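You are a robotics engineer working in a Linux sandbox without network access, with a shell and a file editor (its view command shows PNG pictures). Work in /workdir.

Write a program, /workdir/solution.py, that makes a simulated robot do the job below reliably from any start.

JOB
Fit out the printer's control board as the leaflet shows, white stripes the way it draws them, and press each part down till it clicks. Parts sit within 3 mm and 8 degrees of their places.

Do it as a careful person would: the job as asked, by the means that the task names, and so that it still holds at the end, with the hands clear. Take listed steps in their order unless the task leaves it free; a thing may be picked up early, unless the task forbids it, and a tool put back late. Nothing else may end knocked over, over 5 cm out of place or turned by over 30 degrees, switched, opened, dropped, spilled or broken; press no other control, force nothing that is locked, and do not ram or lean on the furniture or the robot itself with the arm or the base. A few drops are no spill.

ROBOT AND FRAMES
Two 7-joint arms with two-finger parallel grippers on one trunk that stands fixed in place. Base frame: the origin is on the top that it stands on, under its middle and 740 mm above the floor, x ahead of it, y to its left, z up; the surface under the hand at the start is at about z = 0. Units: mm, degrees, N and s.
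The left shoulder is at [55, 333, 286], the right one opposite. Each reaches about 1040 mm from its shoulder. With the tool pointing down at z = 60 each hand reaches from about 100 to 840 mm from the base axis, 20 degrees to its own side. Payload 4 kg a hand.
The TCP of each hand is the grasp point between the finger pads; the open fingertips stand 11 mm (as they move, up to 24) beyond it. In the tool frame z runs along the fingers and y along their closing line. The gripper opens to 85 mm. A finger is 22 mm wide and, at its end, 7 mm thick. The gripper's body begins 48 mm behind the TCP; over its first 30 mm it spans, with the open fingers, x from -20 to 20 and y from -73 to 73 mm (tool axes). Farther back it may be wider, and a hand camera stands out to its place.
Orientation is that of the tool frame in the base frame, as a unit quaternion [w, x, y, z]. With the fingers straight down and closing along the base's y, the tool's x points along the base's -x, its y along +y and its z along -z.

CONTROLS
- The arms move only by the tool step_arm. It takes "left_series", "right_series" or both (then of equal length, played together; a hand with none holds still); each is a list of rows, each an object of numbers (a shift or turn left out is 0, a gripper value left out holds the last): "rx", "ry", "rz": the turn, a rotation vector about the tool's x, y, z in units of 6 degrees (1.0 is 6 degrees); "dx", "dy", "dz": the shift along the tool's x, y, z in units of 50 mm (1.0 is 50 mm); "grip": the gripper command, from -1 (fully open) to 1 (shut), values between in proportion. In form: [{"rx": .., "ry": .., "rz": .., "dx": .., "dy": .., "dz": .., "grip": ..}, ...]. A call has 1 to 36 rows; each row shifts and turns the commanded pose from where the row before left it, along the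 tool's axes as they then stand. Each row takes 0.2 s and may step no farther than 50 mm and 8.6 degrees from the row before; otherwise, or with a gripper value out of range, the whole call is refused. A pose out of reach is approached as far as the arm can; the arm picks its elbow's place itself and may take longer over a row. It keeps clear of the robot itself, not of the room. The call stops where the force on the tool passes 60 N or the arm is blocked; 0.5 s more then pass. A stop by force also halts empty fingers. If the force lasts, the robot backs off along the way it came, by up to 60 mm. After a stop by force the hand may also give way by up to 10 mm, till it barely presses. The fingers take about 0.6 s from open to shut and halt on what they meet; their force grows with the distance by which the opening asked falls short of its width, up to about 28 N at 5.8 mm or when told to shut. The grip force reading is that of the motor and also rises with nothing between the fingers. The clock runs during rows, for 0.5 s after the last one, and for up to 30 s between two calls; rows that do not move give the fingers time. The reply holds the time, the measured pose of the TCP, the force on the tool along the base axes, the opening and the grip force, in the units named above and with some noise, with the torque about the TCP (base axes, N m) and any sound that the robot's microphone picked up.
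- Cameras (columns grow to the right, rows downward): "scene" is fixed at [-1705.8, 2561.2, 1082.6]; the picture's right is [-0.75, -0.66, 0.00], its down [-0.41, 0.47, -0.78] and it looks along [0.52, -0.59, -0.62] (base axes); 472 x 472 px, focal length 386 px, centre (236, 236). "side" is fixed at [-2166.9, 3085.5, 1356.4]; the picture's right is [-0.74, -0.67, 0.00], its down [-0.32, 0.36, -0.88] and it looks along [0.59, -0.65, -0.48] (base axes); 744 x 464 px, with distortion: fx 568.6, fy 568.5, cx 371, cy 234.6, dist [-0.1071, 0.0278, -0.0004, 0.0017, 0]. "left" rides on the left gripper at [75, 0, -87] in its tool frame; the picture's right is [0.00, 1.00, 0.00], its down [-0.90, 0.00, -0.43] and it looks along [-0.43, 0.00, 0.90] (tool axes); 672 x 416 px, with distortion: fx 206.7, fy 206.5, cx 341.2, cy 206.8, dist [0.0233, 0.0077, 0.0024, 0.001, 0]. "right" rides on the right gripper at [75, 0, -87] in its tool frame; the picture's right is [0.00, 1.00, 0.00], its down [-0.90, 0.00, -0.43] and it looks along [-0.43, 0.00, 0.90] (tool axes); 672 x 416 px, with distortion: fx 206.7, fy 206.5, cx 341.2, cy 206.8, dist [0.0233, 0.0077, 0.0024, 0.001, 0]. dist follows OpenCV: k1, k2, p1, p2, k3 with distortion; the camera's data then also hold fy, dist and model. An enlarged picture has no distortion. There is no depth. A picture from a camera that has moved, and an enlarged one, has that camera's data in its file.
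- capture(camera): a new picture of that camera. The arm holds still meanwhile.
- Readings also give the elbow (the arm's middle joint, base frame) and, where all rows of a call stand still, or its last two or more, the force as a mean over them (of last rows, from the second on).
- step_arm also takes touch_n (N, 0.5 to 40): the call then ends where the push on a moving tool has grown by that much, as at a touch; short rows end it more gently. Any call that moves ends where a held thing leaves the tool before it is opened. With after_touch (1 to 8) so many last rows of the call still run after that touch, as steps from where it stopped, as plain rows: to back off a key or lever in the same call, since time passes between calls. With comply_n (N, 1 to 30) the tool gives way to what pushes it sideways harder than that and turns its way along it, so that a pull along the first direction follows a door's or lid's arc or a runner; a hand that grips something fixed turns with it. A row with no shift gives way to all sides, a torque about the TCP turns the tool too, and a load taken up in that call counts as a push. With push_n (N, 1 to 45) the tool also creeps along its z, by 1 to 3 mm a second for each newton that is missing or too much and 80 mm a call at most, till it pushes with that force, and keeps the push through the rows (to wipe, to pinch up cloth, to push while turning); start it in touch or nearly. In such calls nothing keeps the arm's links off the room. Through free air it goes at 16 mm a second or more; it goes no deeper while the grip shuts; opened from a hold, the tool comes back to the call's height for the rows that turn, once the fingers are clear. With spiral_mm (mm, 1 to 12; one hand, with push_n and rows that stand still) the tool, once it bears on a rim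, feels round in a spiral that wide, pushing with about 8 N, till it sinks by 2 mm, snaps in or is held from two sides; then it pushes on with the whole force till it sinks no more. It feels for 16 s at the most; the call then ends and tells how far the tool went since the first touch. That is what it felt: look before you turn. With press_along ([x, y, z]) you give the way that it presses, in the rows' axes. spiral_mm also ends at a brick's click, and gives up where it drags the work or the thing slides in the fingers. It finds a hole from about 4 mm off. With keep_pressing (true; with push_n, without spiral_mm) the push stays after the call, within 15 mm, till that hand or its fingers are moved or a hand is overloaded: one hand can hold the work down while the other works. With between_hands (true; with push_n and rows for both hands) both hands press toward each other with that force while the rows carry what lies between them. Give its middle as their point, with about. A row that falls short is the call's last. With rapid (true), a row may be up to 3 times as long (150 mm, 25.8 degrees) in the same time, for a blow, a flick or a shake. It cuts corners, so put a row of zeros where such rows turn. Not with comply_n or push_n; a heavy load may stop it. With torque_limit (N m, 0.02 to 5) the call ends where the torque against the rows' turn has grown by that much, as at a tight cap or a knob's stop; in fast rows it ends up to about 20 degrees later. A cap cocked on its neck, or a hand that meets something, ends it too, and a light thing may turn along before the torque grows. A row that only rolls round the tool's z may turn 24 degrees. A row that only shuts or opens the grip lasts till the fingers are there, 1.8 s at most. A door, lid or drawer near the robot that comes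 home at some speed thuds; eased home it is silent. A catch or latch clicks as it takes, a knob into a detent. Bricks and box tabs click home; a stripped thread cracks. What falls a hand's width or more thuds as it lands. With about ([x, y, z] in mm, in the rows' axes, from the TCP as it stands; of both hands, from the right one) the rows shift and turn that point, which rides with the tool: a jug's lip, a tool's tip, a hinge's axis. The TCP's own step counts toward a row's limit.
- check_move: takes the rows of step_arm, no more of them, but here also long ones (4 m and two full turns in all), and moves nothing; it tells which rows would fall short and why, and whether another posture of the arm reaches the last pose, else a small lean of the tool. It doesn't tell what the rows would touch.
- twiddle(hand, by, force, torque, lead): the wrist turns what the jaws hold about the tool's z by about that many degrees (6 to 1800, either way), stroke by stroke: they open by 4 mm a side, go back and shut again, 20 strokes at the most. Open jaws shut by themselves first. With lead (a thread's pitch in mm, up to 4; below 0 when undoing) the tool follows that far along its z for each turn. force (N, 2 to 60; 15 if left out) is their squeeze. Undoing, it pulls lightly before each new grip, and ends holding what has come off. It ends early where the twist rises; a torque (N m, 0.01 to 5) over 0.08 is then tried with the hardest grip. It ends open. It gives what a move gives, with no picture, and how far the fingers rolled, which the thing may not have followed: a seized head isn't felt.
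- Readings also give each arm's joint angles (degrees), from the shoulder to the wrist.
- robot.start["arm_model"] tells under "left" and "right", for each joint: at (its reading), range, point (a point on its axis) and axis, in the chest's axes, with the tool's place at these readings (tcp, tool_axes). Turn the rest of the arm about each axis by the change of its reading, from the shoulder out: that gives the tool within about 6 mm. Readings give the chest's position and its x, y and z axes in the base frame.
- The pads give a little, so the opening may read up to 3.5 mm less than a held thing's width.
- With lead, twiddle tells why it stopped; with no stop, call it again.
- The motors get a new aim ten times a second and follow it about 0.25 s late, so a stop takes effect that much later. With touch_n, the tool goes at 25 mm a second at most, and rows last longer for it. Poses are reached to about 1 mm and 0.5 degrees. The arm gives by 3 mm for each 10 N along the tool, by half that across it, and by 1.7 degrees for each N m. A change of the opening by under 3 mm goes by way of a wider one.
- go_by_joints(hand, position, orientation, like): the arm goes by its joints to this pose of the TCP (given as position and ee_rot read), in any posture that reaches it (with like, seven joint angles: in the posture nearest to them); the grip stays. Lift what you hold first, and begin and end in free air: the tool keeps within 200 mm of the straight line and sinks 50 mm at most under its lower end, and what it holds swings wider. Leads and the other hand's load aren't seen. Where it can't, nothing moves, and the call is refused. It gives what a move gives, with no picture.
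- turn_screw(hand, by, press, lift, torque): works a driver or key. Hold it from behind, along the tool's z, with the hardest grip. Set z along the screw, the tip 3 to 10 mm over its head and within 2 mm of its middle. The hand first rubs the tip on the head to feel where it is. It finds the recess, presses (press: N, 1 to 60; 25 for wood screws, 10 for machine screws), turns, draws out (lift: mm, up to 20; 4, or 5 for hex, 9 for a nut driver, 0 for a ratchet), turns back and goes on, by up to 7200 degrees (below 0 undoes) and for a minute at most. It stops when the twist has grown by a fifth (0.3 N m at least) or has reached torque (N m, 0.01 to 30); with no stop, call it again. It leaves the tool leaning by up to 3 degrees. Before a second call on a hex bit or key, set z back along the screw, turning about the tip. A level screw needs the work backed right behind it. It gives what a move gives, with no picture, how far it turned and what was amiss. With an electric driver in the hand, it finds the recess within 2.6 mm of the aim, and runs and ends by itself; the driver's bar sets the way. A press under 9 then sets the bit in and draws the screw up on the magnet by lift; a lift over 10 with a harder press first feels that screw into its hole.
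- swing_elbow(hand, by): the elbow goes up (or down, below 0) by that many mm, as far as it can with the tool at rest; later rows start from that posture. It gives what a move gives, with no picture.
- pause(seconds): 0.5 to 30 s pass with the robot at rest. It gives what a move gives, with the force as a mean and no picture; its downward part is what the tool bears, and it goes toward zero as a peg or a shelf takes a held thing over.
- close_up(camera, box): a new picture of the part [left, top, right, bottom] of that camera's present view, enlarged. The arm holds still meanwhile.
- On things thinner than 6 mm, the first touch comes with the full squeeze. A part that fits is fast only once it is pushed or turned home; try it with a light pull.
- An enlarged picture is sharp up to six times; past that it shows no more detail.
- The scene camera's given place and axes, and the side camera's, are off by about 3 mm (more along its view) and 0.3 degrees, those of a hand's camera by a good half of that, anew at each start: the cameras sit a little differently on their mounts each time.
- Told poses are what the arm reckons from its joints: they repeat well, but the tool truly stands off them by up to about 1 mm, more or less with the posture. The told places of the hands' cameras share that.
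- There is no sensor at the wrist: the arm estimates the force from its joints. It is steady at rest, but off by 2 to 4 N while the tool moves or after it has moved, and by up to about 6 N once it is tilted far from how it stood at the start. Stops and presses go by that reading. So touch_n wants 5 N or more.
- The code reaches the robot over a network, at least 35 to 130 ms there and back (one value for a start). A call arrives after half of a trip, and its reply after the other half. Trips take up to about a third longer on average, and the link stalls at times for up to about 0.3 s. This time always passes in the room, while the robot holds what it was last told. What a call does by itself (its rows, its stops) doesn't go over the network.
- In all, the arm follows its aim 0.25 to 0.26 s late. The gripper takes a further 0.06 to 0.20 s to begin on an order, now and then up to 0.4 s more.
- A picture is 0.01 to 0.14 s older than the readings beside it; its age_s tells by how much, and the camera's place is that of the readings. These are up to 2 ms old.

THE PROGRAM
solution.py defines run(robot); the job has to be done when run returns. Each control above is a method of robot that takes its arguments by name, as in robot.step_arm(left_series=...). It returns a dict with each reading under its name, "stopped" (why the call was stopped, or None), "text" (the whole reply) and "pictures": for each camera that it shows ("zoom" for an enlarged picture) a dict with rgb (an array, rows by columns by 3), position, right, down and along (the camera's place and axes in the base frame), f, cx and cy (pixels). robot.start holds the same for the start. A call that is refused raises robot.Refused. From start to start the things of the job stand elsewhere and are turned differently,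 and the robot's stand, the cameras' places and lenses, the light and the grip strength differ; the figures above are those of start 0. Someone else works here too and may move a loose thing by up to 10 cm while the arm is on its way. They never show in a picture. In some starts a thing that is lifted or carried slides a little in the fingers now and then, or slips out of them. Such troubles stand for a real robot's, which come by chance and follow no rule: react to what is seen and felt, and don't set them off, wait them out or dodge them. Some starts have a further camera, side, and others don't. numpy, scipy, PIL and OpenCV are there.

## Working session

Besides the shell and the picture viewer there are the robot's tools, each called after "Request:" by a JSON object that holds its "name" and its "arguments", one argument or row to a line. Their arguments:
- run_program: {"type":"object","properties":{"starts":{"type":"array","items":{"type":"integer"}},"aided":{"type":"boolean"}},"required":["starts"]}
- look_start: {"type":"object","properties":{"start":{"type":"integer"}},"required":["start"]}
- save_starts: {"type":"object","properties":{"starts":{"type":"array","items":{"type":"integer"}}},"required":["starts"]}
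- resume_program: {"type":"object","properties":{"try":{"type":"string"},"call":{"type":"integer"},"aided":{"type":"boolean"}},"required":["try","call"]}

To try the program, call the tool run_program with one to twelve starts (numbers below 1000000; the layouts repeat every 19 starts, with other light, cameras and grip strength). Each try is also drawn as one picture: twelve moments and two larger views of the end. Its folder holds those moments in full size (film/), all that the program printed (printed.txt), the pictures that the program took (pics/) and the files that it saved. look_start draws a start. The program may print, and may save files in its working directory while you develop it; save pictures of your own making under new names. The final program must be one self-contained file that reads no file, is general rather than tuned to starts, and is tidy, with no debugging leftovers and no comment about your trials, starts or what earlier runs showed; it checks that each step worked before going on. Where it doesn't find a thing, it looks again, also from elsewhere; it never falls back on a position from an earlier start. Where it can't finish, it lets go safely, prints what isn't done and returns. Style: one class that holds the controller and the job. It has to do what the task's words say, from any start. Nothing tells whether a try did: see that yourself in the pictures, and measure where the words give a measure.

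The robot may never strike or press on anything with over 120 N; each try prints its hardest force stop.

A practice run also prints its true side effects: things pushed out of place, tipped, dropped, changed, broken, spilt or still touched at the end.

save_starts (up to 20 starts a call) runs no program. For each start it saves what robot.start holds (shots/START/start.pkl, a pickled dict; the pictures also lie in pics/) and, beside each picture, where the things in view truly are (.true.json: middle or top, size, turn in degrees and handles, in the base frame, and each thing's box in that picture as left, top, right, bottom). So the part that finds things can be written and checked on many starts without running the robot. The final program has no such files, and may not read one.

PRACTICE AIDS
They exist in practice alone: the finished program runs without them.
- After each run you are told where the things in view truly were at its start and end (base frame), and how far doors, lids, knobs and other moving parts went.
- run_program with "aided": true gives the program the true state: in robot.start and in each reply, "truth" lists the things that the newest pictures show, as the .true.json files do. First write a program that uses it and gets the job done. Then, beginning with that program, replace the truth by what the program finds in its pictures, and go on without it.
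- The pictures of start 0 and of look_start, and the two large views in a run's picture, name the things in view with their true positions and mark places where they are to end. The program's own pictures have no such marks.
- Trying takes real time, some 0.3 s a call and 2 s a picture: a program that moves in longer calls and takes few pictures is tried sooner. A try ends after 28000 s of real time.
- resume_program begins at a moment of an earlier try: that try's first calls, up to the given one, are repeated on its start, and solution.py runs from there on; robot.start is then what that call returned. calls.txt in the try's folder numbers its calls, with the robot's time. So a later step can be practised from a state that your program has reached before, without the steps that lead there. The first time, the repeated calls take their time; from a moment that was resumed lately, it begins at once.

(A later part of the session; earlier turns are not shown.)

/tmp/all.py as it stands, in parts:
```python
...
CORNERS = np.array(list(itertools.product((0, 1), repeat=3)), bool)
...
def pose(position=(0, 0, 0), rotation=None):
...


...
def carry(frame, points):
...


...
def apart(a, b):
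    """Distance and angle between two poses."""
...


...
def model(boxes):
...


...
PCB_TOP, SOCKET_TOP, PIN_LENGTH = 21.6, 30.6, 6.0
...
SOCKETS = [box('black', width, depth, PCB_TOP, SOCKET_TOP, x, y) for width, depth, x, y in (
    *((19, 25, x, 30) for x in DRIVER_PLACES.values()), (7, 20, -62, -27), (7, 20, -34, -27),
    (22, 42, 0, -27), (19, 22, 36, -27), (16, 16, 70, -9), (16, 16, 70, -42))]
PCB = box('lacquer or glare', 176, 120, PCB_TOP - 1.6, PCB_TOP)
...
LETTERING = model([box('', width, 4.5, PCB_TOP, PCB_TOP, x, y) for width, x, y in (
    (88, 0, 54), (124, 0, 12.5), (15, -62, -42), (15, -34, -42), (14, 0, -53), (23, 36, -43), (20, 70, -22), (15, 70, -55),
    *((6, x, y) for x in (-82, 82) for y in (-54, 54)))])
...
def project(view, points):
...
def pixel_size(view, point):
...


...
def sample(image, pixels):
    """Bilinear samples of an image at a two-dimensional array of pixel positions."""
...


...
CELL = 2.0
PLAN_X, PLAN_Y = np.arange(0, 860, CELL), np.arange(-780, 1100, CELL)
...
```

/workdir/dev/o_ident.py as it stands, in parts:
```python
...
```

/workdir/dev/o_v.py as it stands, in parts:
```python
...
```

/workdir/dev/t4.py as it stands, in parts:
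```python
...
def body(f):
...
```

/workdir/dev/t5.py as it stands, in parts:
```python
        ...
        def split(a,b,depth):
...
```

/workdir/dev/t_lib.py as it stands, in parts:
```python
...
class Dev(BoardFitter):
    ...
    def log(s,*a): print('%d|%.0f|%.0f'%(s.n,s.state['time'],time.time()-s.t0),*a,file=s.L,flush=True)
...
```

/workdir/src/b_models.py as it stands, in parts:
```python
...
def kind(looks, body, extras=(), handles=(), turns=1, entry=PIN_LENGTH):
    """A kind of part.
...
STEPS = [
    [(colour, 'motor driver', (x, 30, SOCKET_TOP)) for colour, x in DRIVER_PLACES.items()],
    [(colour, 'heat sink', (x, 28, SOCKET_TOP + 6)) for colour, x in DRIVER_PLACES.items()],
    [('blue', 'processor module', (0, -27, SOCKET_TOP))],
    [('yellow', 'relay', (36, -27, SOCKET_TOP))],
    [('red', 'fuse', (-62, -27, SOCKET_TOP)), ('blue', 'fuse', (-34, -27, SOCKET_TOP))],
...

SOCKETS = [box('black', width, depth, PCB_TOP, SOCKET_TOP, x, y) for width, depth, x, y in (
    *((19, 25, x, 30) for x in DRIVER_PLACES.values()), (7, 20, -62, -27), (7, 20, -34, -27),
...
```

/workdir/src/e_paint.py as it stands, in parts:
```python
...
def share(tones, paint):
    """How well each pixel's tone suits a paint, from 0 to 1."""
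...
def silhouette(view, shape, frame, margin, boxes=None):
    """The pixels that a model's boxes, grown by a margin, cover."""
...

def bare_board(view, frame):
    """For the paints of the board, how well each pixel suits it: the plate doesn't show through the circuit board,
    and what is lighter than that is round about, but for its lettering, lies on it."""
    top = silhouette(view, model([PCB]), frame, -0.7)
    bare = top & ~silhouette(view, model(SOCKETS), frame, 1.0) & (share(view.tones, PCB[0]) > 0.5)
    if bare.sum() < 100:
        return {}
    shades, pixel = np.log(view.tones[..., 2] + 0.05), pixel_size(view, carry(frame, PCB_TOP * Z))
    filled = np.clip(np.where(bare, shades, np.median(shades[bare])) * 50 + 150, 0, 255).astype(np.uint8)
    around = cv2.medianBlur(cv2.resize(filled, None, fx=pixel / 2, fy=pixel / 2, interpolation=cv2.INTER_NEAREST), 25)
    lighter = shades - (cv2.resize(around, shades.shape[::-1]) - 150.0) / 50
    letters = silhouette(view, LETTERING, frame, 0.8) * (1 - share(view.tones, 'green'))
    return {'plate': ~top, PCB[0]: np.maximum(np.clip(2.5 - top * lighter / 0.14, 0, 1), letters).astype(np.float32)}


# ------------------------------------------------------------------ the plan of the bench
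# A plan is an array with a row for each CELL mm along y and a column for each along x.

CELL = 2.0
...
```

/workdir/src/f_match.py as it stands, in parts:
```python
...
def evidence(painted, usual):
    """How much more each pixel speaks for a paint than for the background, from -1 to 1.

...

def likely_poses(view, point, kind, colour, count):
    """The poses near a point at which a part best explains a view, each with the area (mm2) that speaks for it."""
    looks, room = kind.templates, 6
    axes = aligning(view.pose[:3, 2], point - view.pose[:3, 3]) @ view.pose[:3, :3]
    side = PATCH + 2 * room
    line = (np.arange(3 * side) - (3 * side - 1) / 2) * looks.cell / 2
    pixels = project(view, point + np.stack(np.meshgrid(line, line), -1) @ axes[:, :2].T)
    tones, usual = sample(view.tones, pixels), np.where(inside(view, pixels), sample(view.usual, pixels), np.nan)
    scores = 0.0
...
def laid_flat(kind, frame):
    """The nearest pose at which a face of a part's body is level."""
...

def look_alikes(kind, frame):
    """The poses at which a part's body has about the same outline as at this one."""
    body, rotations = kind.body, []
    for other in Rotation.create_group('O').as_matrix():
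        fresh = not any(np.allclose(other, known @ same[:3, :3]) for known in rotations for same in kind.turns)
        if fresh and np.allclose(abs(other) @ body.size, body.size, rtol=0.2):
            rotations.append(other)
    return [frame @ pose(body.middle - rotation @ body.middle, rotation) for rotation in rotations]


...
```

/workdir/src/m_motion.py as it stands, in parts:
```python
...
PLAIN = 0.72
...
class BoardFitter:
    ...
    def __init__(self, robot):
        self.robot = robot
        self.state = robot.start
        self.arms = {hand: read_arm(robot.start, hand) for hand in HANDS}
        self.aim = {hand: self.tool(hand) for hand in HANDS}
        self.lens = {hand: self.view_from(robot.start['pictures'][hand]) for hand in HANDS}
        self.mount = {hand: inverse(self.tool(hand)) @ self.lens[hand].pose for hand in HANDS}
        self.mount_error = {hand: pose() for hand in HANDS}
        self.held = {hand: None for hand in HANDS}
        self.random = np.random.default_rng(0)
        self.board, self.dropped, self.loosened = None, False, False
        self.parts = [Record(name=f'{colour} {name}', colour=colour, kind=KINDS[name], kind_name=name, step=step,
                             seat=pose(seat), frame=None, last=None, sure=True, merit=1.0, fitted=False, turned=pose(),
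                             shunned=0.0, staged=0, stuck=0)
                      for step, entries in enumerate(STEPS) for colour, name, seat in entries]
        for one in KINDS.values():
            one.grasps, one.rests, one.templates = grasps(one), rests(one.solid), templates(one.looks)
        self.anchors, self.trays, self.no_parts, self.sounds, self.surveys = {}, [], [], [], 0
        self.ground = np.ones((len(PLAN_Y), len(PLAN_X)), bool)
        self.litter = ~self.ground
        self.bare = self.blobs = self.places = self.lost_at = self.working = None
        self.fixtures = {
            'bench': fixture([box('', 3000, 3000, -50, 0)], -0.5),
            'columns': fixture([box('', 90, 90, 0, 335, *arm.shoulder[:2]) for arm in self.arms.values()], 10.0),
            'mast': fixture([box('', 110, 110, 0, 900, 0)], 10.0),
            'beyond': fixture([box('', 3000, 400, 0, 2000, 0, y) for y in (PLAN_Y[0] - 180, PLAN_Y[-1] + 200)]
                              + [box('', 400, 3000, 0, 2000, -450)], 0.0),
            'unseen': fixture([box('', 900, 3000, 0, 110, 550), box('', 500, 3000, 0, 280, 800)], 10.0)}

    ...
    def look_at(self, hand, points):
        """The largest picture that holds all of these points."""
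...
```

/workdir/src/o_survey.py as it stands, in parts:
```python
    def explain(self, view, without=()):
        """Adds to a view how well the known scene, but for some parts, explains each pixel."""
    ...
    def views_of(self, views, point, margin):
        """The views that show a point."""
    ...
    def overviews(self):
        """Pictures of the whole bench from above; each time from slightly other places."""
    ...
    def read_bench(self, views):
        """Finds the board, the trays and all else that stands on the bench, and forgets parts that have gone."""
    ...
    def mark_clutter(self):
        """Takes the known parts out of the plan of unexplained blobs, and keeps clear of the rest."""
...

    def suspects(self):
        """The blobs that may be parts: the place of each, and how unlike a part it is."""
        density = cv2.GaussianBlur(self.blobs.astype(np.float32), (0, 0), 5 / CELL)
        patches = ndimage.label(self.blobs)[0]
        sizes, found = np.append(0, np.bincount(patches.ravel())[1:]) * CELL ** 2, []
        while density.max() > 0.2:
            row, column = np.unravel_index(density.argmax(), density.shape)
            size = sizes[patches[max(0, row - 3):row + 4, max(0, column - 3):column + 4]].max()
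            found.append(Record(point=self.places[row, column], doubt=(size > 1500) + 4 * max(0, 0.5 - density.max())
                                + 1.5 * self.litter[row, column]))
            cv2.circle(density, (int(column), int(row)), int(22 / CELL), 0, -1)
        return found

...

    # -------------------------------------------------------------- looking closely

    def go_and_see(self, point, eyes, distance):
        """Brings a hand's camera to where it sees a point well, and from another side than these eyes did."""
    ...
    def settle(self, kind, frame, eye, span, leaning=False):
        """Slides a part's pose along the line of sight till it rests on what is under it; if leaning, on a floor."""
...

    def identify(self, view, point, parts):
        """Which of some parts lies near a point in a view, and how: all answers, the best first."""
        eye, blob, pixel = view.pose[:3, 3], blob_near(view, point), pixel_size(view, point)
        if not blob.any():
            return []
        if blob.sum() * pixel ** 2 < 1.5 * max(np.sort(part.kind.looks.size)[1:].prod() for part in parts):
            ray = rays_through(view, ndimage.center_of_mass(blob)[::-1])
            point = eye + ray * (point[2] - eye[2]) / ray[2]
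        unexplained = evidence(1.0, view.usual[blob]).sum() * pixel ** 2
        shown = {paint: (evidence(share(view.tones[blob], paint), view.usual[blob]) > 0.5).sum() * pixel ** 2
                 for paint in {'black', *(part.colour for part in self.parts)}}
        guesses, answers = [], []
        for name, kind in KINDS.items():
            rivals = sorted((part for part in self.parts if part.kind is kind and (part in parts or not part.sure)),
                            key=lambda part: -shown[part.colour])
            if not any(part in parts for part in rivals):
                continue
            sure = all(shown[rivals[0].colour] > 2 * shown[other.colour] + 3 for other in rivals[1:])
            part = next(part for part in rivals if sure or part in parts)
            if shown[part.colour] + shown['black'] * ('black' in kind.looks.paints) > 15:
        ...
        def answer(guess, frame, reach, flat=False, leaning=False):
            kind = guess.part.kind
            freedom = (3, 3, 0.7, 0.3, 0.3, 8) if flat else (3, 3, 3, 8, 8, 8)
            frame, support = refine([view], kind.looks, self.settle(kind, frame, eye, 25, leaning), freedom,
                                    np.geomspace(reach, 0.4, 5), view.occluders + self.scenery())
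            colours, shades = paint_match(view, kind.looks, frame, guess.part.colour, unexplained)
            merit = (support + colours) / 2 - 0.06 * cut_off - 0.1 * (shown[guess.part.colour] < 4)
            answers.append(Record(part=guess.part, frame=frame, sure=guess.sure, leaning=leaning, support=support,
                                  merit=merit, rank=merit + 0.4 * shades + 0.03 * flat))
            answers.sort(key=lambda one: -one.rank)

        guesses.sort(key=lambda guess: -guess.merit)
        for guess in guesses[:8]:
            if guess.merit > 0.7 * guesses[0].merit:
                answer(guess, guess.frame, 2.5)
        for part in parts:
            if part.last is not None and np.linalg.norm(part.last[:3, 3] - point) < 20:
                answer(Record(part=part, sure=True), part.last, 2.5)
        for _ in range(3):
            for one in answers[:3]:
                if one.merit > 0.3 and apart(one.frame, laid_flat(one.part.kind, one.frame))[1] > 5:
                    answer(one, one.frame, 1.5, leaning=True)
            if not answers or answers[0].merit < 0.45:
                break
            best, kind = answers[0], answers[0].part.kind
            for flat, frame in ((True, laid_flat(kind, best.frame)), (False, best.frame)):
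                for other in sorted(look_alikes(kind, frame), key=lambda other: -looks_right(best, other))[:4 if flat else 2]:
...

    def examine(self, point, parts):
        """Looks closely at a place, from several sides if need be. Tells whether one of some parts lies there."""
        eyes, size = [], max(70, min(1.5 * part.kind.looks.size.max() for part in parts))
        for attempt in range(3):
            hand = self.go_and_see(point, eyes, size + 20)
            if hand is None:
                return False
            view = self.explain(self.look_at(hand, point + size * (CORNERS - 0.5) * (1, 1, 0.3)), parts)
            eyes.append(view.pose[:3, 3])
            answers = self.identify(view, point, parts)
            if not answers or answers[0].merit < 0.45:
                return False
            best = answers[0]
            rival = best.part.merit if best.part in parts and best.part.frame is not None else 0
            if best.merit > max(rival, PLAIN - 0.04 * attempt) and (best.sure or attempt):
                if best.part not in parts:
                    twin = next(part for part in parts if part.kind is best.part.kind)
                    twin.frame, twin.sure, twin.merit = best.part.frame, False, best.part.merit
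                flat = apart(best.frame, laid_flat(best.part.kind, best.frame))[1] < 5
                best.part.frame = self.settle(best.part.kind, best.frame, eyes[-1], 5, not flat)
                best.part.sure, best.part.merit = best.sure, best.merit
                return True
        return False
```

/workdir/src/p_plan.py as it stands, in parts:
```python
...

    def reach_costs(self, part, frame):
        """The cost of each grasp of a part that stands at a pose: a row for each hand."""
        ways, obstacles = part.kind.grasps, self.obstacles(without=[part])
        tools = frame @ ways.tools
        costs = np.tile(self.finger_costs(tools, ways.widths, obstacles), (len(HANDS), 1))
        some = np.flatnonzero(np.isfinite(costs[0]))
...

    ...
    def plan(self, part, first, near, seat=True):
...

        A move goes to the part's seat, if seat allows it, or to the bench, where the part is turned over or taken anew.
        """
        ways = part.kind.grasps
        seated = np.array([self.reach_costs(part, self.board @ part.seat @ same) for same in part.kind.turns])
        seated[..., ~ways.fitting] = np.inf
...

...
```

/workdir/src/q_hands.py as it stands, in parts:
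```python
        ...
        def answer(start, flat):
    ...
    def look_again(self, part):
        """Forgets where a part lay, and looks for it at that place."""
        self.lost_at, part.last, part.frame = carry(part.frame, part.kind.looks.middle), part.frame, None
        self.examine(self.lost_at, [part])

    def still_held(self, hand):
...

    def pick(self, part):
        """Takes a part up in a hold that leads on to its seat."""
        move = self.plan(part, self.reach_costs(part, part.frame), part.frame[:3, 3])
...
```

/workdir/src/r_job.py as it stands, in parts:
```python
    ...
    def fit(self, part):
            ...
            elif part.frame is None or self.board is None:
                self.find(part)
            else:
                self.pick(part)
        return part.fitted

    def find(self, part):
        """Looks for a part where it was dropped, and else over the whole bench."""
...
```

```bash
cd /workdir; python3 - <<'E'
import re
p='src/e_paint.py'; s=open(p).read()
old=s[s.index("def bare_board"):s.index("# ------------------------------------------------------------------ the plan of the bench")]
new='''def bare_board(view, frame):
    """For the paints of the board, how well each pixel suits it: the plate doesn't show through the circuit board,
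    and what is lighter than that is round about lies on it, but for lettering and for glare, which has no edge."""
    top = silhouette(view, model([PCB]), frame, -0.7)
    bare = top & ~silhouette(view, model(SOCKETS), frame, 1.0) & (share(view.tones, PCB[0]) > 0.5)
    if bare.sum() < 100:
        return {}
    shades, pixel = np.log(view.tones[..., 2] + 0.05), pixel_size(view, carry(frame, PCB_TOP * Z))
    filled = np.clip(np.where(bare, shades, np.median(shades[bare])) * 50 + 150, 0, 255).astype(np.uint8)
    around = cv2.medianBlur(cv2.resize(filled, None, fx=pixel / 2, fy=pixel / 2, interpolation=cv2.INTER_NEAREST), 25)
    suits = np.clip(2.5 - top * (shades - (cv2.resize(around, shades.shape[::-1]) - 150.0) / 50) / 0.14, 0, 1)
    patches = ndimage.label(top & (ndimage.gaussian_gradient_magnitude(shades, 1.5) < 0.02 + 0.02 * pixel))[0]
    smooth = (patches > 0) & (np.bincount(patches.ravel(), (bare * suits).ravel())[patches] * pixel ** 2 > 250)
    letters = silhouette(view, LETTERING, frame, 0.8) * (1 - share(view.tones, 'green'))
    return {'plate': ~top, PCB[0]: np.maximum.reduce([suits, letters, ndimage.binary_dilation(smooth, iterations=2)]).astype(np.float32)}


'''
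open(p,'w').write(s.replace(old,new))
E
python3 dev/o_v.py -u 025_start96:549,551,692 2>&1 | tail -3; python3 dev/o_ident.py 025_start96:549,551,692
```

```text
96 549 WAS blue processor module [467.7  57.6  28.8] up[-0.01 -0.01 -1.  ] m0.40 NOW blue processor module [467.7  57.6  29. ] up[ 0.  0. -1.] m0.63 3.0s
96 551 WAS blue processor module [467.9  57.6  28.9] up[-0.  0. -1.] m0.54 NOW blue processor module [468.   57.6  29.1] up[-0.  0. -1.] m0.64 5.2s
96 692 WAS blue processor module [468.5  56.4  30.2] up[-0.  0. -1.] m0.66 NOW blue processor module [468.5  56.4  30.2] up[-0.  0. -1.] m0.66 3.2s
```

View /workdir/pics/m.png

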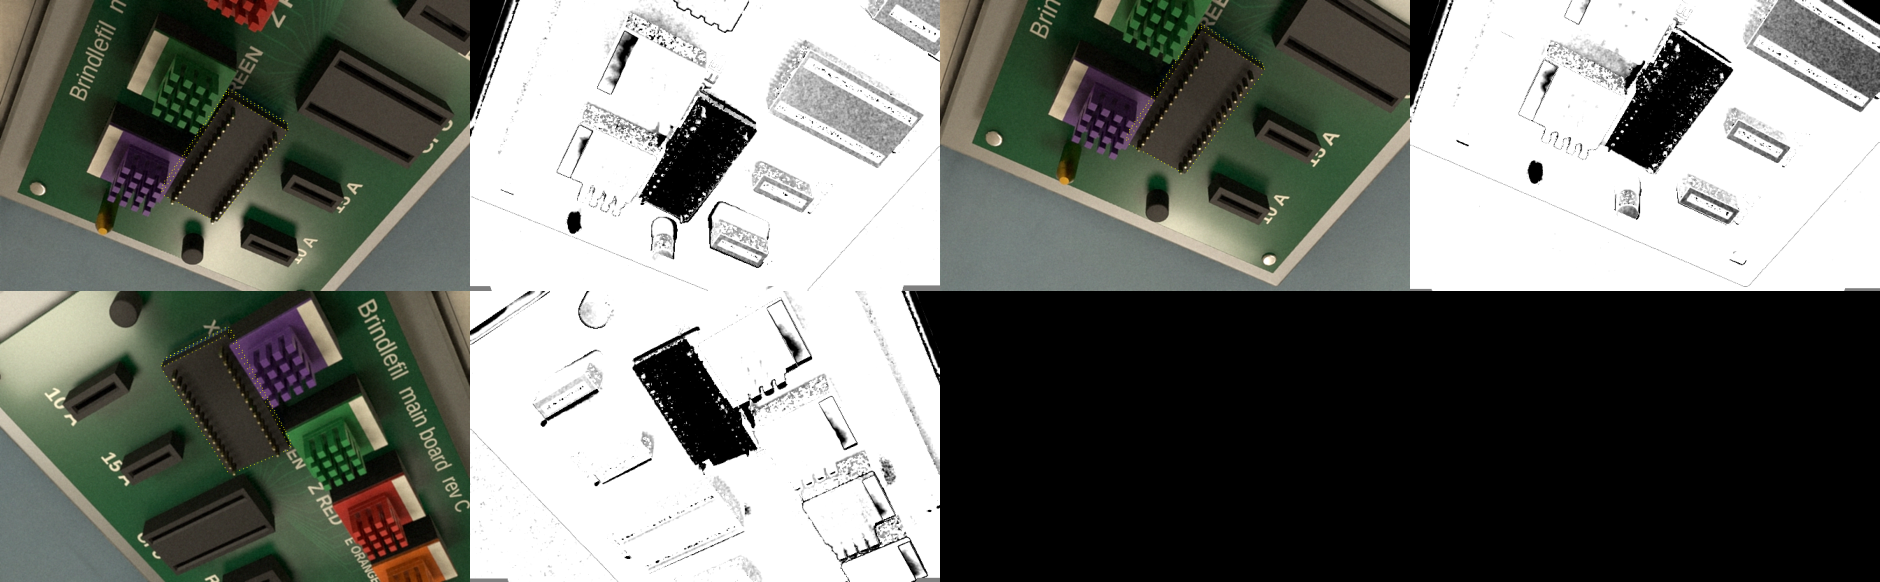

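```bash
cd /workdir; cat dev/t_lib.py | sed -n 1,80p; grep -n -E "examine|survey|=====|FITTED" runs/025_start95/printed.txt | cut -c1-170 | head -90
```

```text
import pickle,time,traceback
np.set_printoptions(precision=2,suppress=True,linewidth=170)
def tname(p): return {'blue processor module':'processor module','yellow relay':'bed relay','pale fan bridge':'fan bridge'}.get(p.name,p.name)
class Dev(BoardFitter):
    def __init__(s,robot):
        s.L=open('log.txt','w'); s.B=open('views.bin','wb'); s.t0=time.time(); s.out=[]; s.T={}; s.n=0; s.failed=[]; s.lost=[]
        super().__init__(robot); s.note(robot.start); s.all=list(s.parts)
        for name in ('close_up','step_arm','go_by_joints','pause'): s.wrap(name)
    def wrap(s,name):
        fn=getattr(s.robot,name)
        def call(**k):
            s.n+=1
            try: r=fn(**k)
            except s.robot.Refused as e: s.log('   REFUSED',name,str(e)[:200]); raise
            s.note(r); heard=[l for l in r['text'].split('\n') if l.startswith('heard')]
            if heard or (r.get('stopped') and 'touch' not in str(r['stopped'])): s.log('   !',name,r.get('stopped'),heard)
            return r
        setattr(s.robot,name,call)
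    def note(s,r):
        for t in r.get('truth',[]): s.T[t['name']]=t
    def log(s,*a): print('%d|%.0f|%.0f'%(s.n,s.state['time'],time.time()-s.t0),*a,file=s.L,flush=True)
    def st(s,hand,tag=''):
        r=s.state; s.log(tag,'p',s.tool(hand)[:3,3],'F',s.force(hand),'gap',s.gap(hand),r[hand+'_finger_force'],r['stopped'])
    def zoom(s,hand,window):
        v=super().zoom(hand,window); d=dict(vars(v)); b=cv2.imencode('.png',v.rgb)[1].tobytes(); d['rgb']=(s.B.tell(),len(b)); s.B.write(b); s.B.flush(); d['call']=s.n; s.out.append(d); v.rec=d; return v
    def scene(s): return dict(board=s.board,trays=s.trays,fixtures=dict(s.fixtures),anchors=dict(s.anchors),ground=s.ground,frames=[p.frame for p in s.all],fitted=[getattr(p,'turned',None) if p.fitted else None for p in s.all])
    def save(s): pickle.dump(dict(views=s.out,truth=s.T,start={k:v for k,v in s.robot.start.items() if k!='pictures'},scene=s.scene(),bare=s.bare),open('data.pkl','wb'))
    def part(s,name): return next(p for p in s.parts if p.name==name)
    def desc(s,p,F):
        return '%s c%s up%s yaw%.0f'%(p.name,carry(F,p.kind.looks.middle).round(1),F[2,:3].round(2),math.degrees(math.atan2(F[1,0],F[0,0])))
    def identify(s,view,point,parts):
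        A=super().identify(view,point,parts); view.rec.update(point=point,parts=[p.name for p in parts],scene=s.scene(),answers=[(a.part.name,a.frame,a.merit) for a in A])
        if not A: s.log('identify',point.round(),'nothing'); return A
        a=A[0]; o=next((b for b in A if b.part is not a.part),None); q=next((b for b in A if b.part is a.part and min(apart(a.frame@t,b.frame)[1] for t in a.part.kind.turns)>20),None)
        s.log('identify',view.hand,point.round(),s.desc(a.part,a.frame),'m %.2f s %.2f'%(a.merit,a.support),'| other',o and '%s %.2f'%(o.part.name,o.merit),'| alt',q and '%.2f'%q.merit); return A
def run(robot):
    f=Dev(robot)
    try: body(f)
    except Exception: f.log(traceback.format_exc()); print('EXC')
    finally: f.save()
```

```bash
cd /workdir; grep -E "identify|survey|=====|FITTED|look_again" runs/025_start95/log.txt | cut -c1-150 | head -75
```

```text
52|87|184 identify left [424. 872.   6.] green motor driver c[425.1 869.    6.7] up[0. 0. 1.] yaw173 m 0.89 s 0.86 | other green terminal plug 0.56 | 
54|92|198 identify left [336. 848.   6.] orange heat sink c[336.6 846.8   6.5] up[0. 0. 1.] yaw55 m 0.86 s 0.89 | other None | alt 0.78
56|97|214 identify left [244. 830.   6.] red heat sink c[245.1 827.6   6.5] up[-0. -0.  1.] yaw-131 m 0.86 s 0.87 | other red fuse 0.65 | alt 0.78
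58|103|228 identify left [212. 658.   6.] orange motor driver c[212.6 657.6   6.7] up[0. 0. 1.] yaw-109 m 0.95 s 0.99 | other None | alt 0.72
60|109|243 identify left [174. 596.   6.] green heat sink c[174.9 595.6   6.5] up[0. 0. 1.] yaw-47 m 0.85 s 0.80 | other green terminal plug 0.49 | al
62|115|252 identify left [268. 428.  30.] grey terminal plug c[297.8 417.4  33.5] up[-0.18 -0.15  0.97] yaw-41 m 0.29 s 0.45 | other None | alt 0.25
64|119|263 identify left [346. 302.   6.] blue processor module c[347.3 300.8   6.6] up[-0. -0.  1.] yaw-136 m 0.93 s 0.97 | other None | alt 0.76
66|124|276 identify left [428. 312.   6.] green terminal plug c[426.9 311.6  11.5] up[-0. -0.  1.] yaw112 m 0.87 s 0.89 | other None | alt 0.72
68|128|284 identify left [468. 316.   6.] blue fuse c[468.3 313.9   2.6] up[1. 0. 0.] yaw-128 m 0.71 s 0.73 | other None | alt 0.48
71|135|293 identify left [468. 316.   6.] blue fuse c[468.  314.    2.6] up[-1. -0. -0.] yaw-69 m 0.94 s 1.00 | other None | alt 0.64
74|141|304 identify left [492. 372.   6.] purple motor driver c[490.3 369.3   6.7] up[0. 0. 1.] yaw170 m 0.93 s 0.97 | other None | alt 0.59
78|157|327 identify [624. 224.   6.] nothing
80|159|332 identify [646. 226.   6.] nothing
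84|171|352 identify [532.  42.   6.] nothing
88|185|373 identify left [532.   4.   6.] grey terminal plug c[519.   14.   15.3] up[ 0.53  0.59 -0.62] yaw-122 m 0.27 s 0.25 | other None | alt 0.26
92|193|386 identify left [436.  18.   6.] red motor driver c[435.5  19.6   7. ] up[-0. -0. -1.] yaw-180 m 0.33 s 0.65 | other None | alt 0.49
94|198|396 identify left [354. 166.  12.] grey terminal plug c[356.  167.8  15.2] up[-0. -0.  1.] yaw-129 m 0.87 s 0.84 | other None | alt 0.66
96|203|404 identify left [296. 176.  12.] red fuse c[297.2 176.6   6.4] up[ 1.  0. -0.] yaw-80 m 0.85 s 0.81 | other None | alt 0.83
98|208|411 identify left [164. 104.   6.] yellow relay c[165.3 102.5  12.1] up[ 0. -0.  1.] yaw161 m 0.90 s 0.97 | other None | alt 0.66
100|216|421 identify left [ 434. -280.    6.] red motor driver c[ 430.2 -280.2   15.6] up[-0.67 -0.11 -0.74] yaw-178 m 0.53 s 0.88 | other None | alt 
103|228|430 identify left [ 434. -280.    6.] red motor driver c[ 435.2 -281.     6.4] up[ 0.25 -0.1  -0.96] yaw180 m 0.43 s 0.68 | other None | alt 0
109|251|448 identify [ 570. -766.    6.] nothing
112|255|452 identify [ 548. -768.    6.] nothing
115|261|457 identify [ 524. -768.    6.] nothing
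118|271|466 identify right [ 500. -768.    6.] red motor driver c[ 513.8 -776.4    7. ] up[-0.  0. -1.] yaw89 m 0.54 s 0.42 | other None | alt 0.66
120|273|471 identify right [ 500. -768.    6.] red motor driver c[ 511.8 -773.8   10.9] up[ 0.43 -0.22 -0.87] yaw-91 m 0.73 s 0.72 | other None | alt 
122|278|475 identify [ 478. -766.    6.] nothing
125|286|484 identify [ 592. -768.    6.] nothing
127|290|488 identify [ 630. -704.    6.] nothing
129|292|492 identify [ 652. -706.    6.] nothing
132|306|508 identify [ 456. -768.    6.] nothing
136|318|523 identify [402. 650.  12.] nothing
138|320|528 identify left [506. 708.   6.] purple heat sink c[506.6 706.5   6.5] up[-0.  0.  1.] yaw-102 m 0.84 s 0.81 | other None | alt 0.76
138|320|529 survey missing [] (512s)
138|320|529 ===== purple motor driver purple motor driver c[490.2 369.1   7. ] up[0. 0. 1.] yaw170
162|352|577 FITTED purple motor driver
162|352|577 ===== green motor driver green motor driver c[424.8 868.9   7.2] up[0. 0. 1.] yaw173
185|381|640 FITTED green motor driver
185|381|640 ===== red motor driver red motor driver c[ 511.6 -773.6   11.2] up[ 0.43 -0.22 -0.87] yaw-91
190|395|658 identify right [ 512. -774.   11.] red motor driver c[ 530.1 -776.4    7. ] up[-0.  0. -1.] yaw90 m 0.61 s 0.63 | other None | alt 0.59
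192|398|661 identify right [ 512. -774.   11.] red motor driver c[ 525.2 -776.5    7.2] up[-0.  0. -1.] yaw89 m 0.52 s 0.46 | other None | alt 0.58
194|400|665 identify right [ 512. -774.   11.] red motor driver c[ 512.2 -773.9   11.1] up[-0.4   0.23 -0.89] yaw89 m 0.61 s 0.68 | other None | alt 0
194|400|665 look_again red motor driver False (23s)
243|487|783 identify [ 514. -584.    6.] nothing
246|490|788 identify [ 538. -584.    6.] nothing
249|504|801 identify [ 578. -642.    6.] nothing
254|520|815 identify right [514.  52.   6.] red motor driver c[532.2  40.6  16.8] up[-0.44 -0.81 -0.38] yaw87 m 0.12 s 0.40 | other None | alt 0.09
257|524|821 identify [490.  52.   6.] nothing
262|538|836 identify [ 548. -564.    6.] nothing
266|554|851 identify [ 512. -700.    6.] nothing
271|568|866 identify [ 496. -716.    6.] nothing
271|568|866 survey missing ['red motor driver'] (201s)
319|665|1050 identify right [ 630. -768.    6.] red motor driver c[ 646.9 -776.9   11.9] up[ 0.21 -0.5  -0.84] yaw-91 m 0.51 s 0.72 | other None | alt
321|669|1054 identify right [ 630. -768.    6.] red motor driver c[ 646.  -777.2   11.5] up[ 0.21 -0.64 -0.74] yaw-91 m 0.53 s 0.72 | other None | alt
323|671|1062 identify right [ 630. -768.    6.] red motor driver c[ 645.4 -776.7   13.7] up[ 0.22 -0.66 -0.72] yaw-91 m 0.54 s 0.75 | other None | alt
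325|675|1071 identify right [ 652. -762.    6.] red motor driver c[ 660.6 -780.7    7.8] up[-0.04  0.17 -0.99] yaw39 m 0.34 s 0.34 | other None | alt 
330|687|1086 identify [254. 734.  12.] nothing
332|689|1091 identify [256. 712.  12.] nothing
334|692|1097 identify [276. 780.  12.] nothing
338|706|1117 identify left [532. -12.   6.] red motor driver c[527.9  24.4   6.7] up[-0.06  0.06 -1.  ] yaw-31 m 0.19 s 0.41 | other None | alt 0.14
344|720|1141 identify [ 420. -770.    6.] nothing
347|734|1162 identify [ 382. -768.    6.] nothing
349|736|1166 identify [ 356. -768.    6.] nothing
349|736|1166 survey missing ['red motor driver'] (300s)
397|833|1302 identify [ 500. -764.    6.] nothing
402|868|1358 identify [268. 424.  30.] nothing
407|881|1368 identify [460. 782.   6.] nothing
409|884|1371 identify [384. 782.   6.] nothing
411|886|1374 identify [428. 782.   6.] nothing
413|890|1381 identify left [402. 650.  12.] red motor driver c[402.5 650.6  10.3] up[-0.  0.  1.] yaw23 m 0.82 s 0.84 | other None | alt 0.65
413|890|1382 survey missing [] (216s)
436|928|1423 FITTED red motor driver
436|928|1423 ===== orange motor driver orange motor driver c[212.4 657.6   7. ] up[0. 0. 1.] yaw-109
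453|958|1455 identify [350. 544.  30.] nothing
499|1041|1561 identify left [278. 570.   6.] orange motor driver c[277.8 569.4   6.9] up[-0. -0. -1.] yaw-66 m 0.86 s 1.00 | other None | alt 0.86
```

```bash
cd /workdir; python3 - <<'E'
p='src/o_survey.py'; s=open(p).read()
old=s[s.index("    def suspects(self):"):s.index("    # -------------------------------------------------------------- looking closely")]
new='''    def suspects(self, views):
        """The blobs that may be parts: the place of each, how unlike a part it is, and which parts' colours it shows."""
        density = cv2.GaussianBlur(self.blobs.astype(np.float32), (0, 0), 5 / CELL) * (PLAN_Y > PLAN_Y[0] + 35)[:, None]
        patches, square = ndimage.label(self.blobs)[0], np.stack(np.meshgrid(*[range(-12, 13)] * 2, 0), -1)[:, :, 0]
        sizes, found = np.append(0, np.bincount(patches.ravel())[1:]) * CELL ** 2, []
        while density.max() > 0.2:
            row, column = np.unravel_index(density.argmax(), density.shape)
            point, size = self.places[row, column], sizes[patches[max(0, row - 3):row + 4, max(0, column - 3):column + 4]].max()
            seen = [(sample(view.tones, pixels), sample(view.usual, pixels))
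                    for view in self.views_of(views, point, 10) for pixels in [project(view, point + square)]]
            colours = {colour for colour in COLOURS if any(area_of(colour, *one) > 25 for one in seen)}
            found.append(Record(point=point, colours=colours,
                                doubt=(size > 1500) + 4 * max(0, 0.5 - density.max()) + self.litter[row, column]))
            cv2.circle(density, (int(column), int(row)), int(22 / CELL), 0, -1)
        return found

    def survey(self):
        """Looks the bench over, and then closely at its blobs till every part is found."""
        views = self.overviews()
        self.read_bench(views)
        spots, last = self.suspects(views), np.array([400, 1000, 0]) if self.lost_at is None else self.lost_at
        for _ in range(10 + 2 * sum(part.frame is None for part in self.parts)):
            missing = [part for part in self.parts if part.frame is None or part.merit < PLAIN]
            spots = [spot for spot in spots if self.blobs[np.linalg.norm(self.places - spot.point, axis=2) < 7].any()]
            if not missing or not spots:
                break
            spots.sort(key=lambda spot: np.linalg.norm(spot.point - last) / 1500 + spot.doubt + min(
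                0.7 * sum(np.linalg.norm(spot.point - other) < 15 for other in part.not_at) - (part.colour in spot.colours)
                for part in missing))
            last = spots.pop(0).point
            if self.examine(last, missing):
                self.mark_clutter()
            else:
                for part in missing:
                    part.not_at.append(last)
        if all(part.frame is not None for part in self.parts):
            self.litter = ndimage.maximum_filter(self.blobs & (self.places[..., 2] < PCB_TOP), 5)

'''
s=s.replace(old,new)
s=s.replace('''    def identify(self, view, point, parts):
        """Which of some parts lies near a point in a view, and how: all answers, the best first."""''','''    def identify(self, view, point, parts, hints):
        """Which of some parts lies near a point in a view, and how: all answers, the best first. hints are earlier ones."""''')
s=s.replace('''        shown = {paint: (evidence(share(view.tones[blob], paint), view.usual[blob]) > 0.5).sum() * pixel ** 2
                 for paint in {'black', *(part.colour for part in self.parts)}}
''','''        shown = {paint: area_of(paint, view.tones[blob], view.usual[blob]) * pixel ** 2 for paint in ('black', *COLOURS)}
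''')
s=s.replace('''        for part in parts:
            if part.last is not None and np.linalg.norm(part.last[:3, 3] - point) < 20:
                answer(Record(part=part, sure=True), part.last, 2.5)
''','''        for hint in hints:
            answer(hint, hint.frame, 2.5)
''')
s=s.replace('''            merit = (support + colours) / 2 - 0.06 * cut_off - 0.1 * (shown[guess.part.colour] < 4)
''','''            merit = (support + colours) / 2 - 0.06 * cut_off
            merit = merit if shown[guess.part.colour] > 4 else min(merit - 0.1, PLAIN - 0.01)
''')
old=s[s.index("    def examine(self, point, parts):"):]
new='''    def examine(self, point, parts, hints=()):
        """Looks closely at a place, from several sides if need be. Tells whether one of some parts lies there."""
        eyes, earlier, size = [], [], max(70, min(1.5 * part.kind.looks.size.max() for part in parts))
        for attempt in range(3):
            hand = self.go_and_see(point, eyes, size + 20)
            if hand is None:
                return False
            view = self.explain(self.look_at(hand, point + size * (CORNERS - 0.5) * (1, 1, 0.3)), parts)
            eyes.append(view.pose[:3, 3])
            answers = self.identify(view, point, parts, [*hints, *earlier])
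            if not answers or answers[0].merit < 0.45 - self.leniency:
                return False
            best = answers[0]
            agreed = any(one.part.kind is best.part.kind and outlines_apart(best.part.kind, one.frame, best.frame) < 3.5 for one in earlier)
            rival = best.part.merit if best.part in parts and best.part.frame is not None else 0
            if best.merit > max(rival, PLAIN - 0.04 * attempt - 0.08 * agreed - self.leniency) and (best.sure or attempt):
                if best.part not in parts:
                    twin = next(part for part in parts if part.kind is best.part.kind)
                    twin.frame, twin.sure, twin.merit = best.part.frame, False, best.part.merit
                flat = apart(best.frame, laid_flat(best.part.kind, best.frame))[1] < 5
                best.part.frame = self.settle(best.part.kind, best.frame, eyes[-1], 5, not flat)
                best.part.sure, best.part.merit = best.sure, best.merit
                return True
            earlier.append(best)
        return False

'''
s=s.replace(old,new)
open(p,'w').write(s)

p='src/f_match.py'; s=open(p).read()
s=s.replace('''def likely_poses(''','''def area_of(paint, tones, usual):
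    """How many of some pixels plainly speak for a paint."""
    return (evidence(share(tones, paint), usual) > 0.5).sum()


def likely_poses(''')
s=s.replace('''def look_alikes(''','''def outlines_apart(kind, a, b):
    """How far the corners of a part's body at one pose are, at the most, from those at another."""
    return np.linalg.norm(carry(a, kind.body.corners)[:, None] - carry(b, kind.body.corners), axis=2).min(1).max()


def look_alikes(''')
open(p,'w').write(s)

p='src/b_models.py'; s=open(p).read()
s=s.replace('''SOCKETS = [''','''COLOURS = sorted({colour for step in STEPS for colour, _, _ in step})

SOCKETS = [''').replace("]\n\nCOLOURS","]\nCOLOURS")
open(p,'w').write(s)

p='src/m_motion.py'; s=open(p).read()
s=s.replace("frame=None, last=None, sure=True","frame=None, not_at=[], sure=True")
s=s.replace("self.anchors, self.trays, self.no_parts, self.sounds, self.surveys = {}, [], [], [], 0","self.anchors, self.trays, self.sounds, self.surveys, self.leniency = {}, [], [], 0, 0.0")
open(p,'w').write(s)

p='src/q_hands.py'; s=open(p).read()
s=s.replace('''        self.lost_at, part.last, part.frame = carry(part.frame, part.kind.looks.middle), part.frame, None
        self.examine(self.lost_at, [part])
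''','''        hint = Record(part=part, frame=part.frame, sure=True)
        self.lost_at, part.frame = carry(part.frame, part.kind.looks.middle), None
        self.examine(self.lost_at, [part], [hint])
''')
s=s.replace('''    def pick(self, part):
''','''    def in_the_way(self, part):
        """A loose neighbour that has to be taken away before the fingers can get at a part, or None."""
        if not part.stuck or np.isfinite(self.reach_costs(part, part.frame)).any():
            return None
        loose = [(apart(part.frame, other.frame)[0], other) for other in self.parts
                 if other is not part and other.frame is not None and not other.fitted]
        for distance, other in sorted(loose, key=lambda one: one[0]):
            if (distance < 55 + other.kind.solid.size.max() / 2 and np.isfinite(self.reach_costs(other, other.frame)).any()
                    and (part.stuck > 3 or np.isfinite(self.reach_costs(part, part.frame, other)).any())):
                return other
        return None

    def pick(self, part):
''')
open(p,'w').write(s)

p='src/p_plan.py'; s=open(p).read()
s=s.replace('''    def reach_costs(self, part, frame):
        """The cost of each grasp of a part that stands at a pose: a row for each hand."""
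        ways, obstacles = part.kind.grasps, self.obstacles(without=[part])''','''    def reach_costs(self, part, frame, *gone):
        """The cost of each grasp of a part that stands at a pose, were some others gone: a row for each hand."""
        ways, obstacles = part.kind.grasps, self.obstacles(without=[part, *gone])''')
s=s.replace('''        A move goes to the part's seat, if seat allows it, or to the bench, where the part is turned over or taken anew.
        """
        ways = part.kind.grasps
''','''        A move goes to the part's seat, if seat and the leaflet's order allow it, or else to the bench,
        where the part is turned over or taken anew.
        """
        ways, seat = part.kind.grasps, seat and all(other.fitted for other in self.parts if other.step < part.step)
''')
open(p,'w').write(s)

p='src/r_job.py'; s=open(p).read()
s=s.replace('''                self.find(part)
            else:
                self.pick(part)
''','''                self.leniency = 0.04 * (self.surveys - surveys)
                self.find(part)
            else:
                self.pick(self.in_the_way(part) or part)
''')
open(p,'w').write(s)
E
grep -n "\.last\|no_parts" src/*.py dev/t_lib.py dev/t4.py
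sed -i 's/def identify(s,view,point,parts):/def identify(s,view,point,parts,hints):/; s/super().identify(view,point,parts)/super().identify(view,point,parts,hints)/' dev/t_lib.py
sed -i 's/f.identify(v,r\[.point.\],parts)/f.identify(v,r["point"],parts,[])/' dev/o_ident.py
python3 dev/o_v.py 025_start99:$(python3 - <<'E'
import re
L=[l for l in open('/workdir/runs/025_start99/log.txt') if 'identify' in l and 'fan bridge' in l]
print(','.join(l.split('|')[0] for l in L[:12]))
E
); grep -n "fan bridge\|survey\|TESTDROP" runs/025_start99/log.txt | cut -c1-160 | tail -50
```

```text
405:822|1468|2169 identify right [ 460. -740.    6.] pale fan bridge c[ 494.1 -771.7   22.5] up[-0.37 -0.8  -0.48] yaw-161 m 0.45 s 0.22 | other None | alt 0.42
406:824|1470|2173 identify right [ 500. -740.    6.] pale fan bridge c[ 433.7 -720.8   -2.5] up[-0.02  0.01  1.  ] yaw90 m 0.56 s 0.54 | other None | alt 0.54
407:826|1472|2176 identify right [ 500. -740.    6.] pale fan bridge c[ 436.3 -721.4   -1.9] up[0.05 0.19 0.98] yaw-90 m 0.45 s 0.32 | other None | alt 0.47
409:831|1482|2189 identify right [288. 168.   6.] pale fan bridge c[335.1 226.6  25.6] up[-0.03 -0.01 -1.  ] yaw-141 m 0.84 s 0.86 | other None | alt 0.63
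410:831|1482|2189 survey missing [] (152s)
411:831|1482|2190 plan pale fan bridge left w44 lean135 c4.6 cost 30.0 STAGE pale fan bridge c[ 208. -332.   81.] up[-1.  0.  0.] yaw-90
413:842|1504|2211 identify left [335. 226.  27.] pale fan bridge c[337.5 226.2  37.3] up[0.11 0.84 0.54] yaw38 m 0.64 s 0.56 | other None | alt 0.70
414:844|1510|2218 identify left [335. 226.  27.] pale fan bridge c[336.8 228.6   5.1] up[ 0. -0.  1.] yaw-139 m 0.71 s 0.58 | other None | alt 0.77
415:844|1510|2218 look_again pale fan bridge True (12s)
416:844|1510|2218 plan pale fan bridge left w44 lean-15 c2.1 cost 2.5 SEAT
418:850|1519|2228 identify left [337. 229.   5.] pale fan bridge c[331.6 223.3   6.2] up[ 0. -0.  1.] yaw41 m 0.70 s 0.67 | other None | alt 0.76
419:852|1525|2235 identify left [337. 229.   5.] pale fan bridge c[327.2 236.  -17.5] up[0.05 0.25 0.97] yaw40 m 0.76 s 0.71 | other None | alt 0.79
420:852|1525|2235 look_again pale fan bridge True (10s)
421:852|1525|2236 plan pale fan bridge None
422:854|1529|2240 identify left [327. 236. -17.] pale fan bridge c[327.2 240.3 -16.7] up[ 0.03 -0.54  0.84] yaw-138 m 0.71 s 0.73 | other None | alt 0.52
423:856|1535|2245 identify left [327. 236. -17.] pale fan bridge c[337.4 228.5   4.7] up[-0.  0.  1.] yaw-139 m 0.65 s 0.67 | other None | alt 0.77
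424:858|1547|2251 identify left [327. 236. -17.] pale fan bridge c[348.6 225.4 -16.5] up[0.05 0.39 0.92] yaw-140 m 0.63 s 0.51 | other None | alt 0.55
425:858|1547|2251 look_again pale fan bridge False (15s)
426:902|1595|2317 survey missing [] (66s)
427:902|1595|2317 plan pale fan bridge right w44 lean0 c2.0 cost 2.0 SEAT
429:908|1633|2345 identify right [339. 230.  23.] pale fan bridge c[337.8 225.9  36.7] up[0.11 0.84 0.54] yaw38 m 0.62 s 0.52 | other None | alt 0.70
430:910|1642|2353 identify right [339. 230.  23.] pale fan bridge c[333.5 225.5  25.4] up[0.14 0.79 0.59] yaw-142 m 0.65 s 0.55 | other None | alt 0.69
431:915|1665|2374 identify left [339. 230.  23.] pale fan bridge c[340.2 234.5  26.4] up[ 0.05  0.05 -1.  ] yaw41 m 0.75 s 0.78 | other None | alt 0.53
432:915|1665|2374 look_again pale fan bridge True (34s)
433:915|1665|2375 plan pale fan bridge right w44 lean-135 c4.8 cost 30.9 STAGE pale fan bridge c[ 208. -428.   81.] up[-1.  0.  0.] yaw90
435:924|1688|2395 identify right [340. 235.  27.] pale fan bridge c[329.5 222.3   3.3] up[-0.  0.  1.] yaw-140 m 0.65 s 0.54 | other None | alt 0.76
436:928|1700|2403 identify left [340. 235.  27.] pale fan bridge c[338.8 235.5  27.4] up[-0. -0. -1.] yaw41 m 0.62 s 0.49 | other None | alt 0.45
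437:930|1702|2406 identify left [340. 235.  27.] pale fan bridge c[339.6 236.2  27.5] up[ 0.  0. -1.] yaw-139 m 0.61 s 0.52 | other None | alt 0.43
438:930|1702|2406 look_again pale fan bridge False (16s)
440:974|1778|2481 identify right [346. 236.   6.] pale fan bridge c[324.5 227.8   8.3] up[-0.15  0.77  0.62] yaw44 m 0.69 s 0.65 | other None | alt 0.61
441:976|1790|2488 identify right [346. 236.   6.] pale fan bridge c[334.3 229.8   4.1] up[-0. -0.  1.] yaw-139 m 0.58 s 0.42 | other None | alt 0.74
442:981|1812|2506 identify left [346. 236.   6.] pale fan bridge c[329.4 218.2   2.5] up[ 0.27 -0.   -0.96] yaw-142 m 0.72 s 0.65 | other None | alt 0.58
443:983|1817|2512 identify left [380. 276.  12.] pale fan bridge c[335.5 217.1  12.4] up[ 0.13  0.03 -0.99] yaw-145 m 0.71 s 0.60 | other None | alt 0.55
444:985|1822|2519 identify left [380. 276.  12.] pale fan bridge c[352.6 237.4  -6.4] up[-0.88  0.21  0.43] yaw-121 m 0.53 s 0.55 | other None | alt 0.47
445:987|1829|2526 identify left [380. 276.  12.] pale fan bridge c[333.6 224.1   4.6] up[0. 0. 1.] yaw-139 m 0.71 s 0.63 | other None | alt 0.75
448:993|1842|2540 identify left [ 502. -766.    6.] pale fan bridge c[ 519.4 -704.8   36.6] up[-0.13 -0.62 -0.77] yaw-178 m 0.53 s 0.35 | other None | alt 0.52
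449:995|1843|2543 identify left [ 502. -766.    6.] pale fan bridge c[ 522.  -712.    32.6] up[-0.17 -0.46 -0.87] yaw179 m 0.54 s 0.38 | other None | alt 0.52
450:997|1845|2547 identify left [ 502. -766.    6.] pale fan bridge c[ 522.2 -711.7   32.3] up[-0.16 -0.46 -0.88] yaw178 m 0.53 s 0.37 | other None | alt 0.52
451:1000|1850|2553 identify left [690. -76.   6.] pale fan bridge c[ 677.4 -133.8   14.8] up[-0.54 -0.11 -0.84] yaw175 m 0.42 s 0.25 | other None | alt 0.36
452:1002|1855|2558 identify left [ 382. -352.    6.] pale fan bridge c[ 435.7 -347.3   16.7] up[-0.99  0.12 -0.09] yaw-102 m 0.36 s 0.26 | other None | alt 0.30
453:1004|1857|2562 identify left [ 384. -330.    6.] pale fan bridge c[ 431.8 -346.9   18.2] up[-0.97  0.24  0.03] yaw-76 m 0.40 s 0.34 | other None | alt 0.33
456:1008|1861|2568 survey missing [] (162s)
457:1008|1861|2569 plan pale fan bridge left w14 lean-135 c5.5 cost 30.9 STAGE pale fan bridge c[240. 164.  22.] up[ 0. -1.  0.] yaw0
459:1015|1876|2579 identify left [329. 218.   3.] pale fan bridge c[335.5 225.9  27.5] up[-0.  0. -1.] yaw41 m 0.83 s 0.91 | other None | alt 0.71
460:1015|1876|2579 look_again pale fan bridge True
461:1015|1876|2580 plan pale fan bridge right w44 lean-135 c4.7 cost 30.7 STAGE pale fan bridge c[ 208. -428.   81.] up[-1.  0.  0.] yaw90
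467:1029|1906|2603 plan pale fan bridge right w44 lean-135 c4.7 cost 28.7 STAGE pale fan bridge c[ 208. -428.   81.] up[-1.  0.  0.] yaw90
473:1039|1931|2625 plan pale fan bridge left w44 lean-30 c2.1 cost 4.7 SEAT
479:1053|1957|2645 plan pale fan bridge left w44 lean-30 c2.1 cost 2.6 SEAT
491:1068|1983|2681 FITTED pale fan bridge
```

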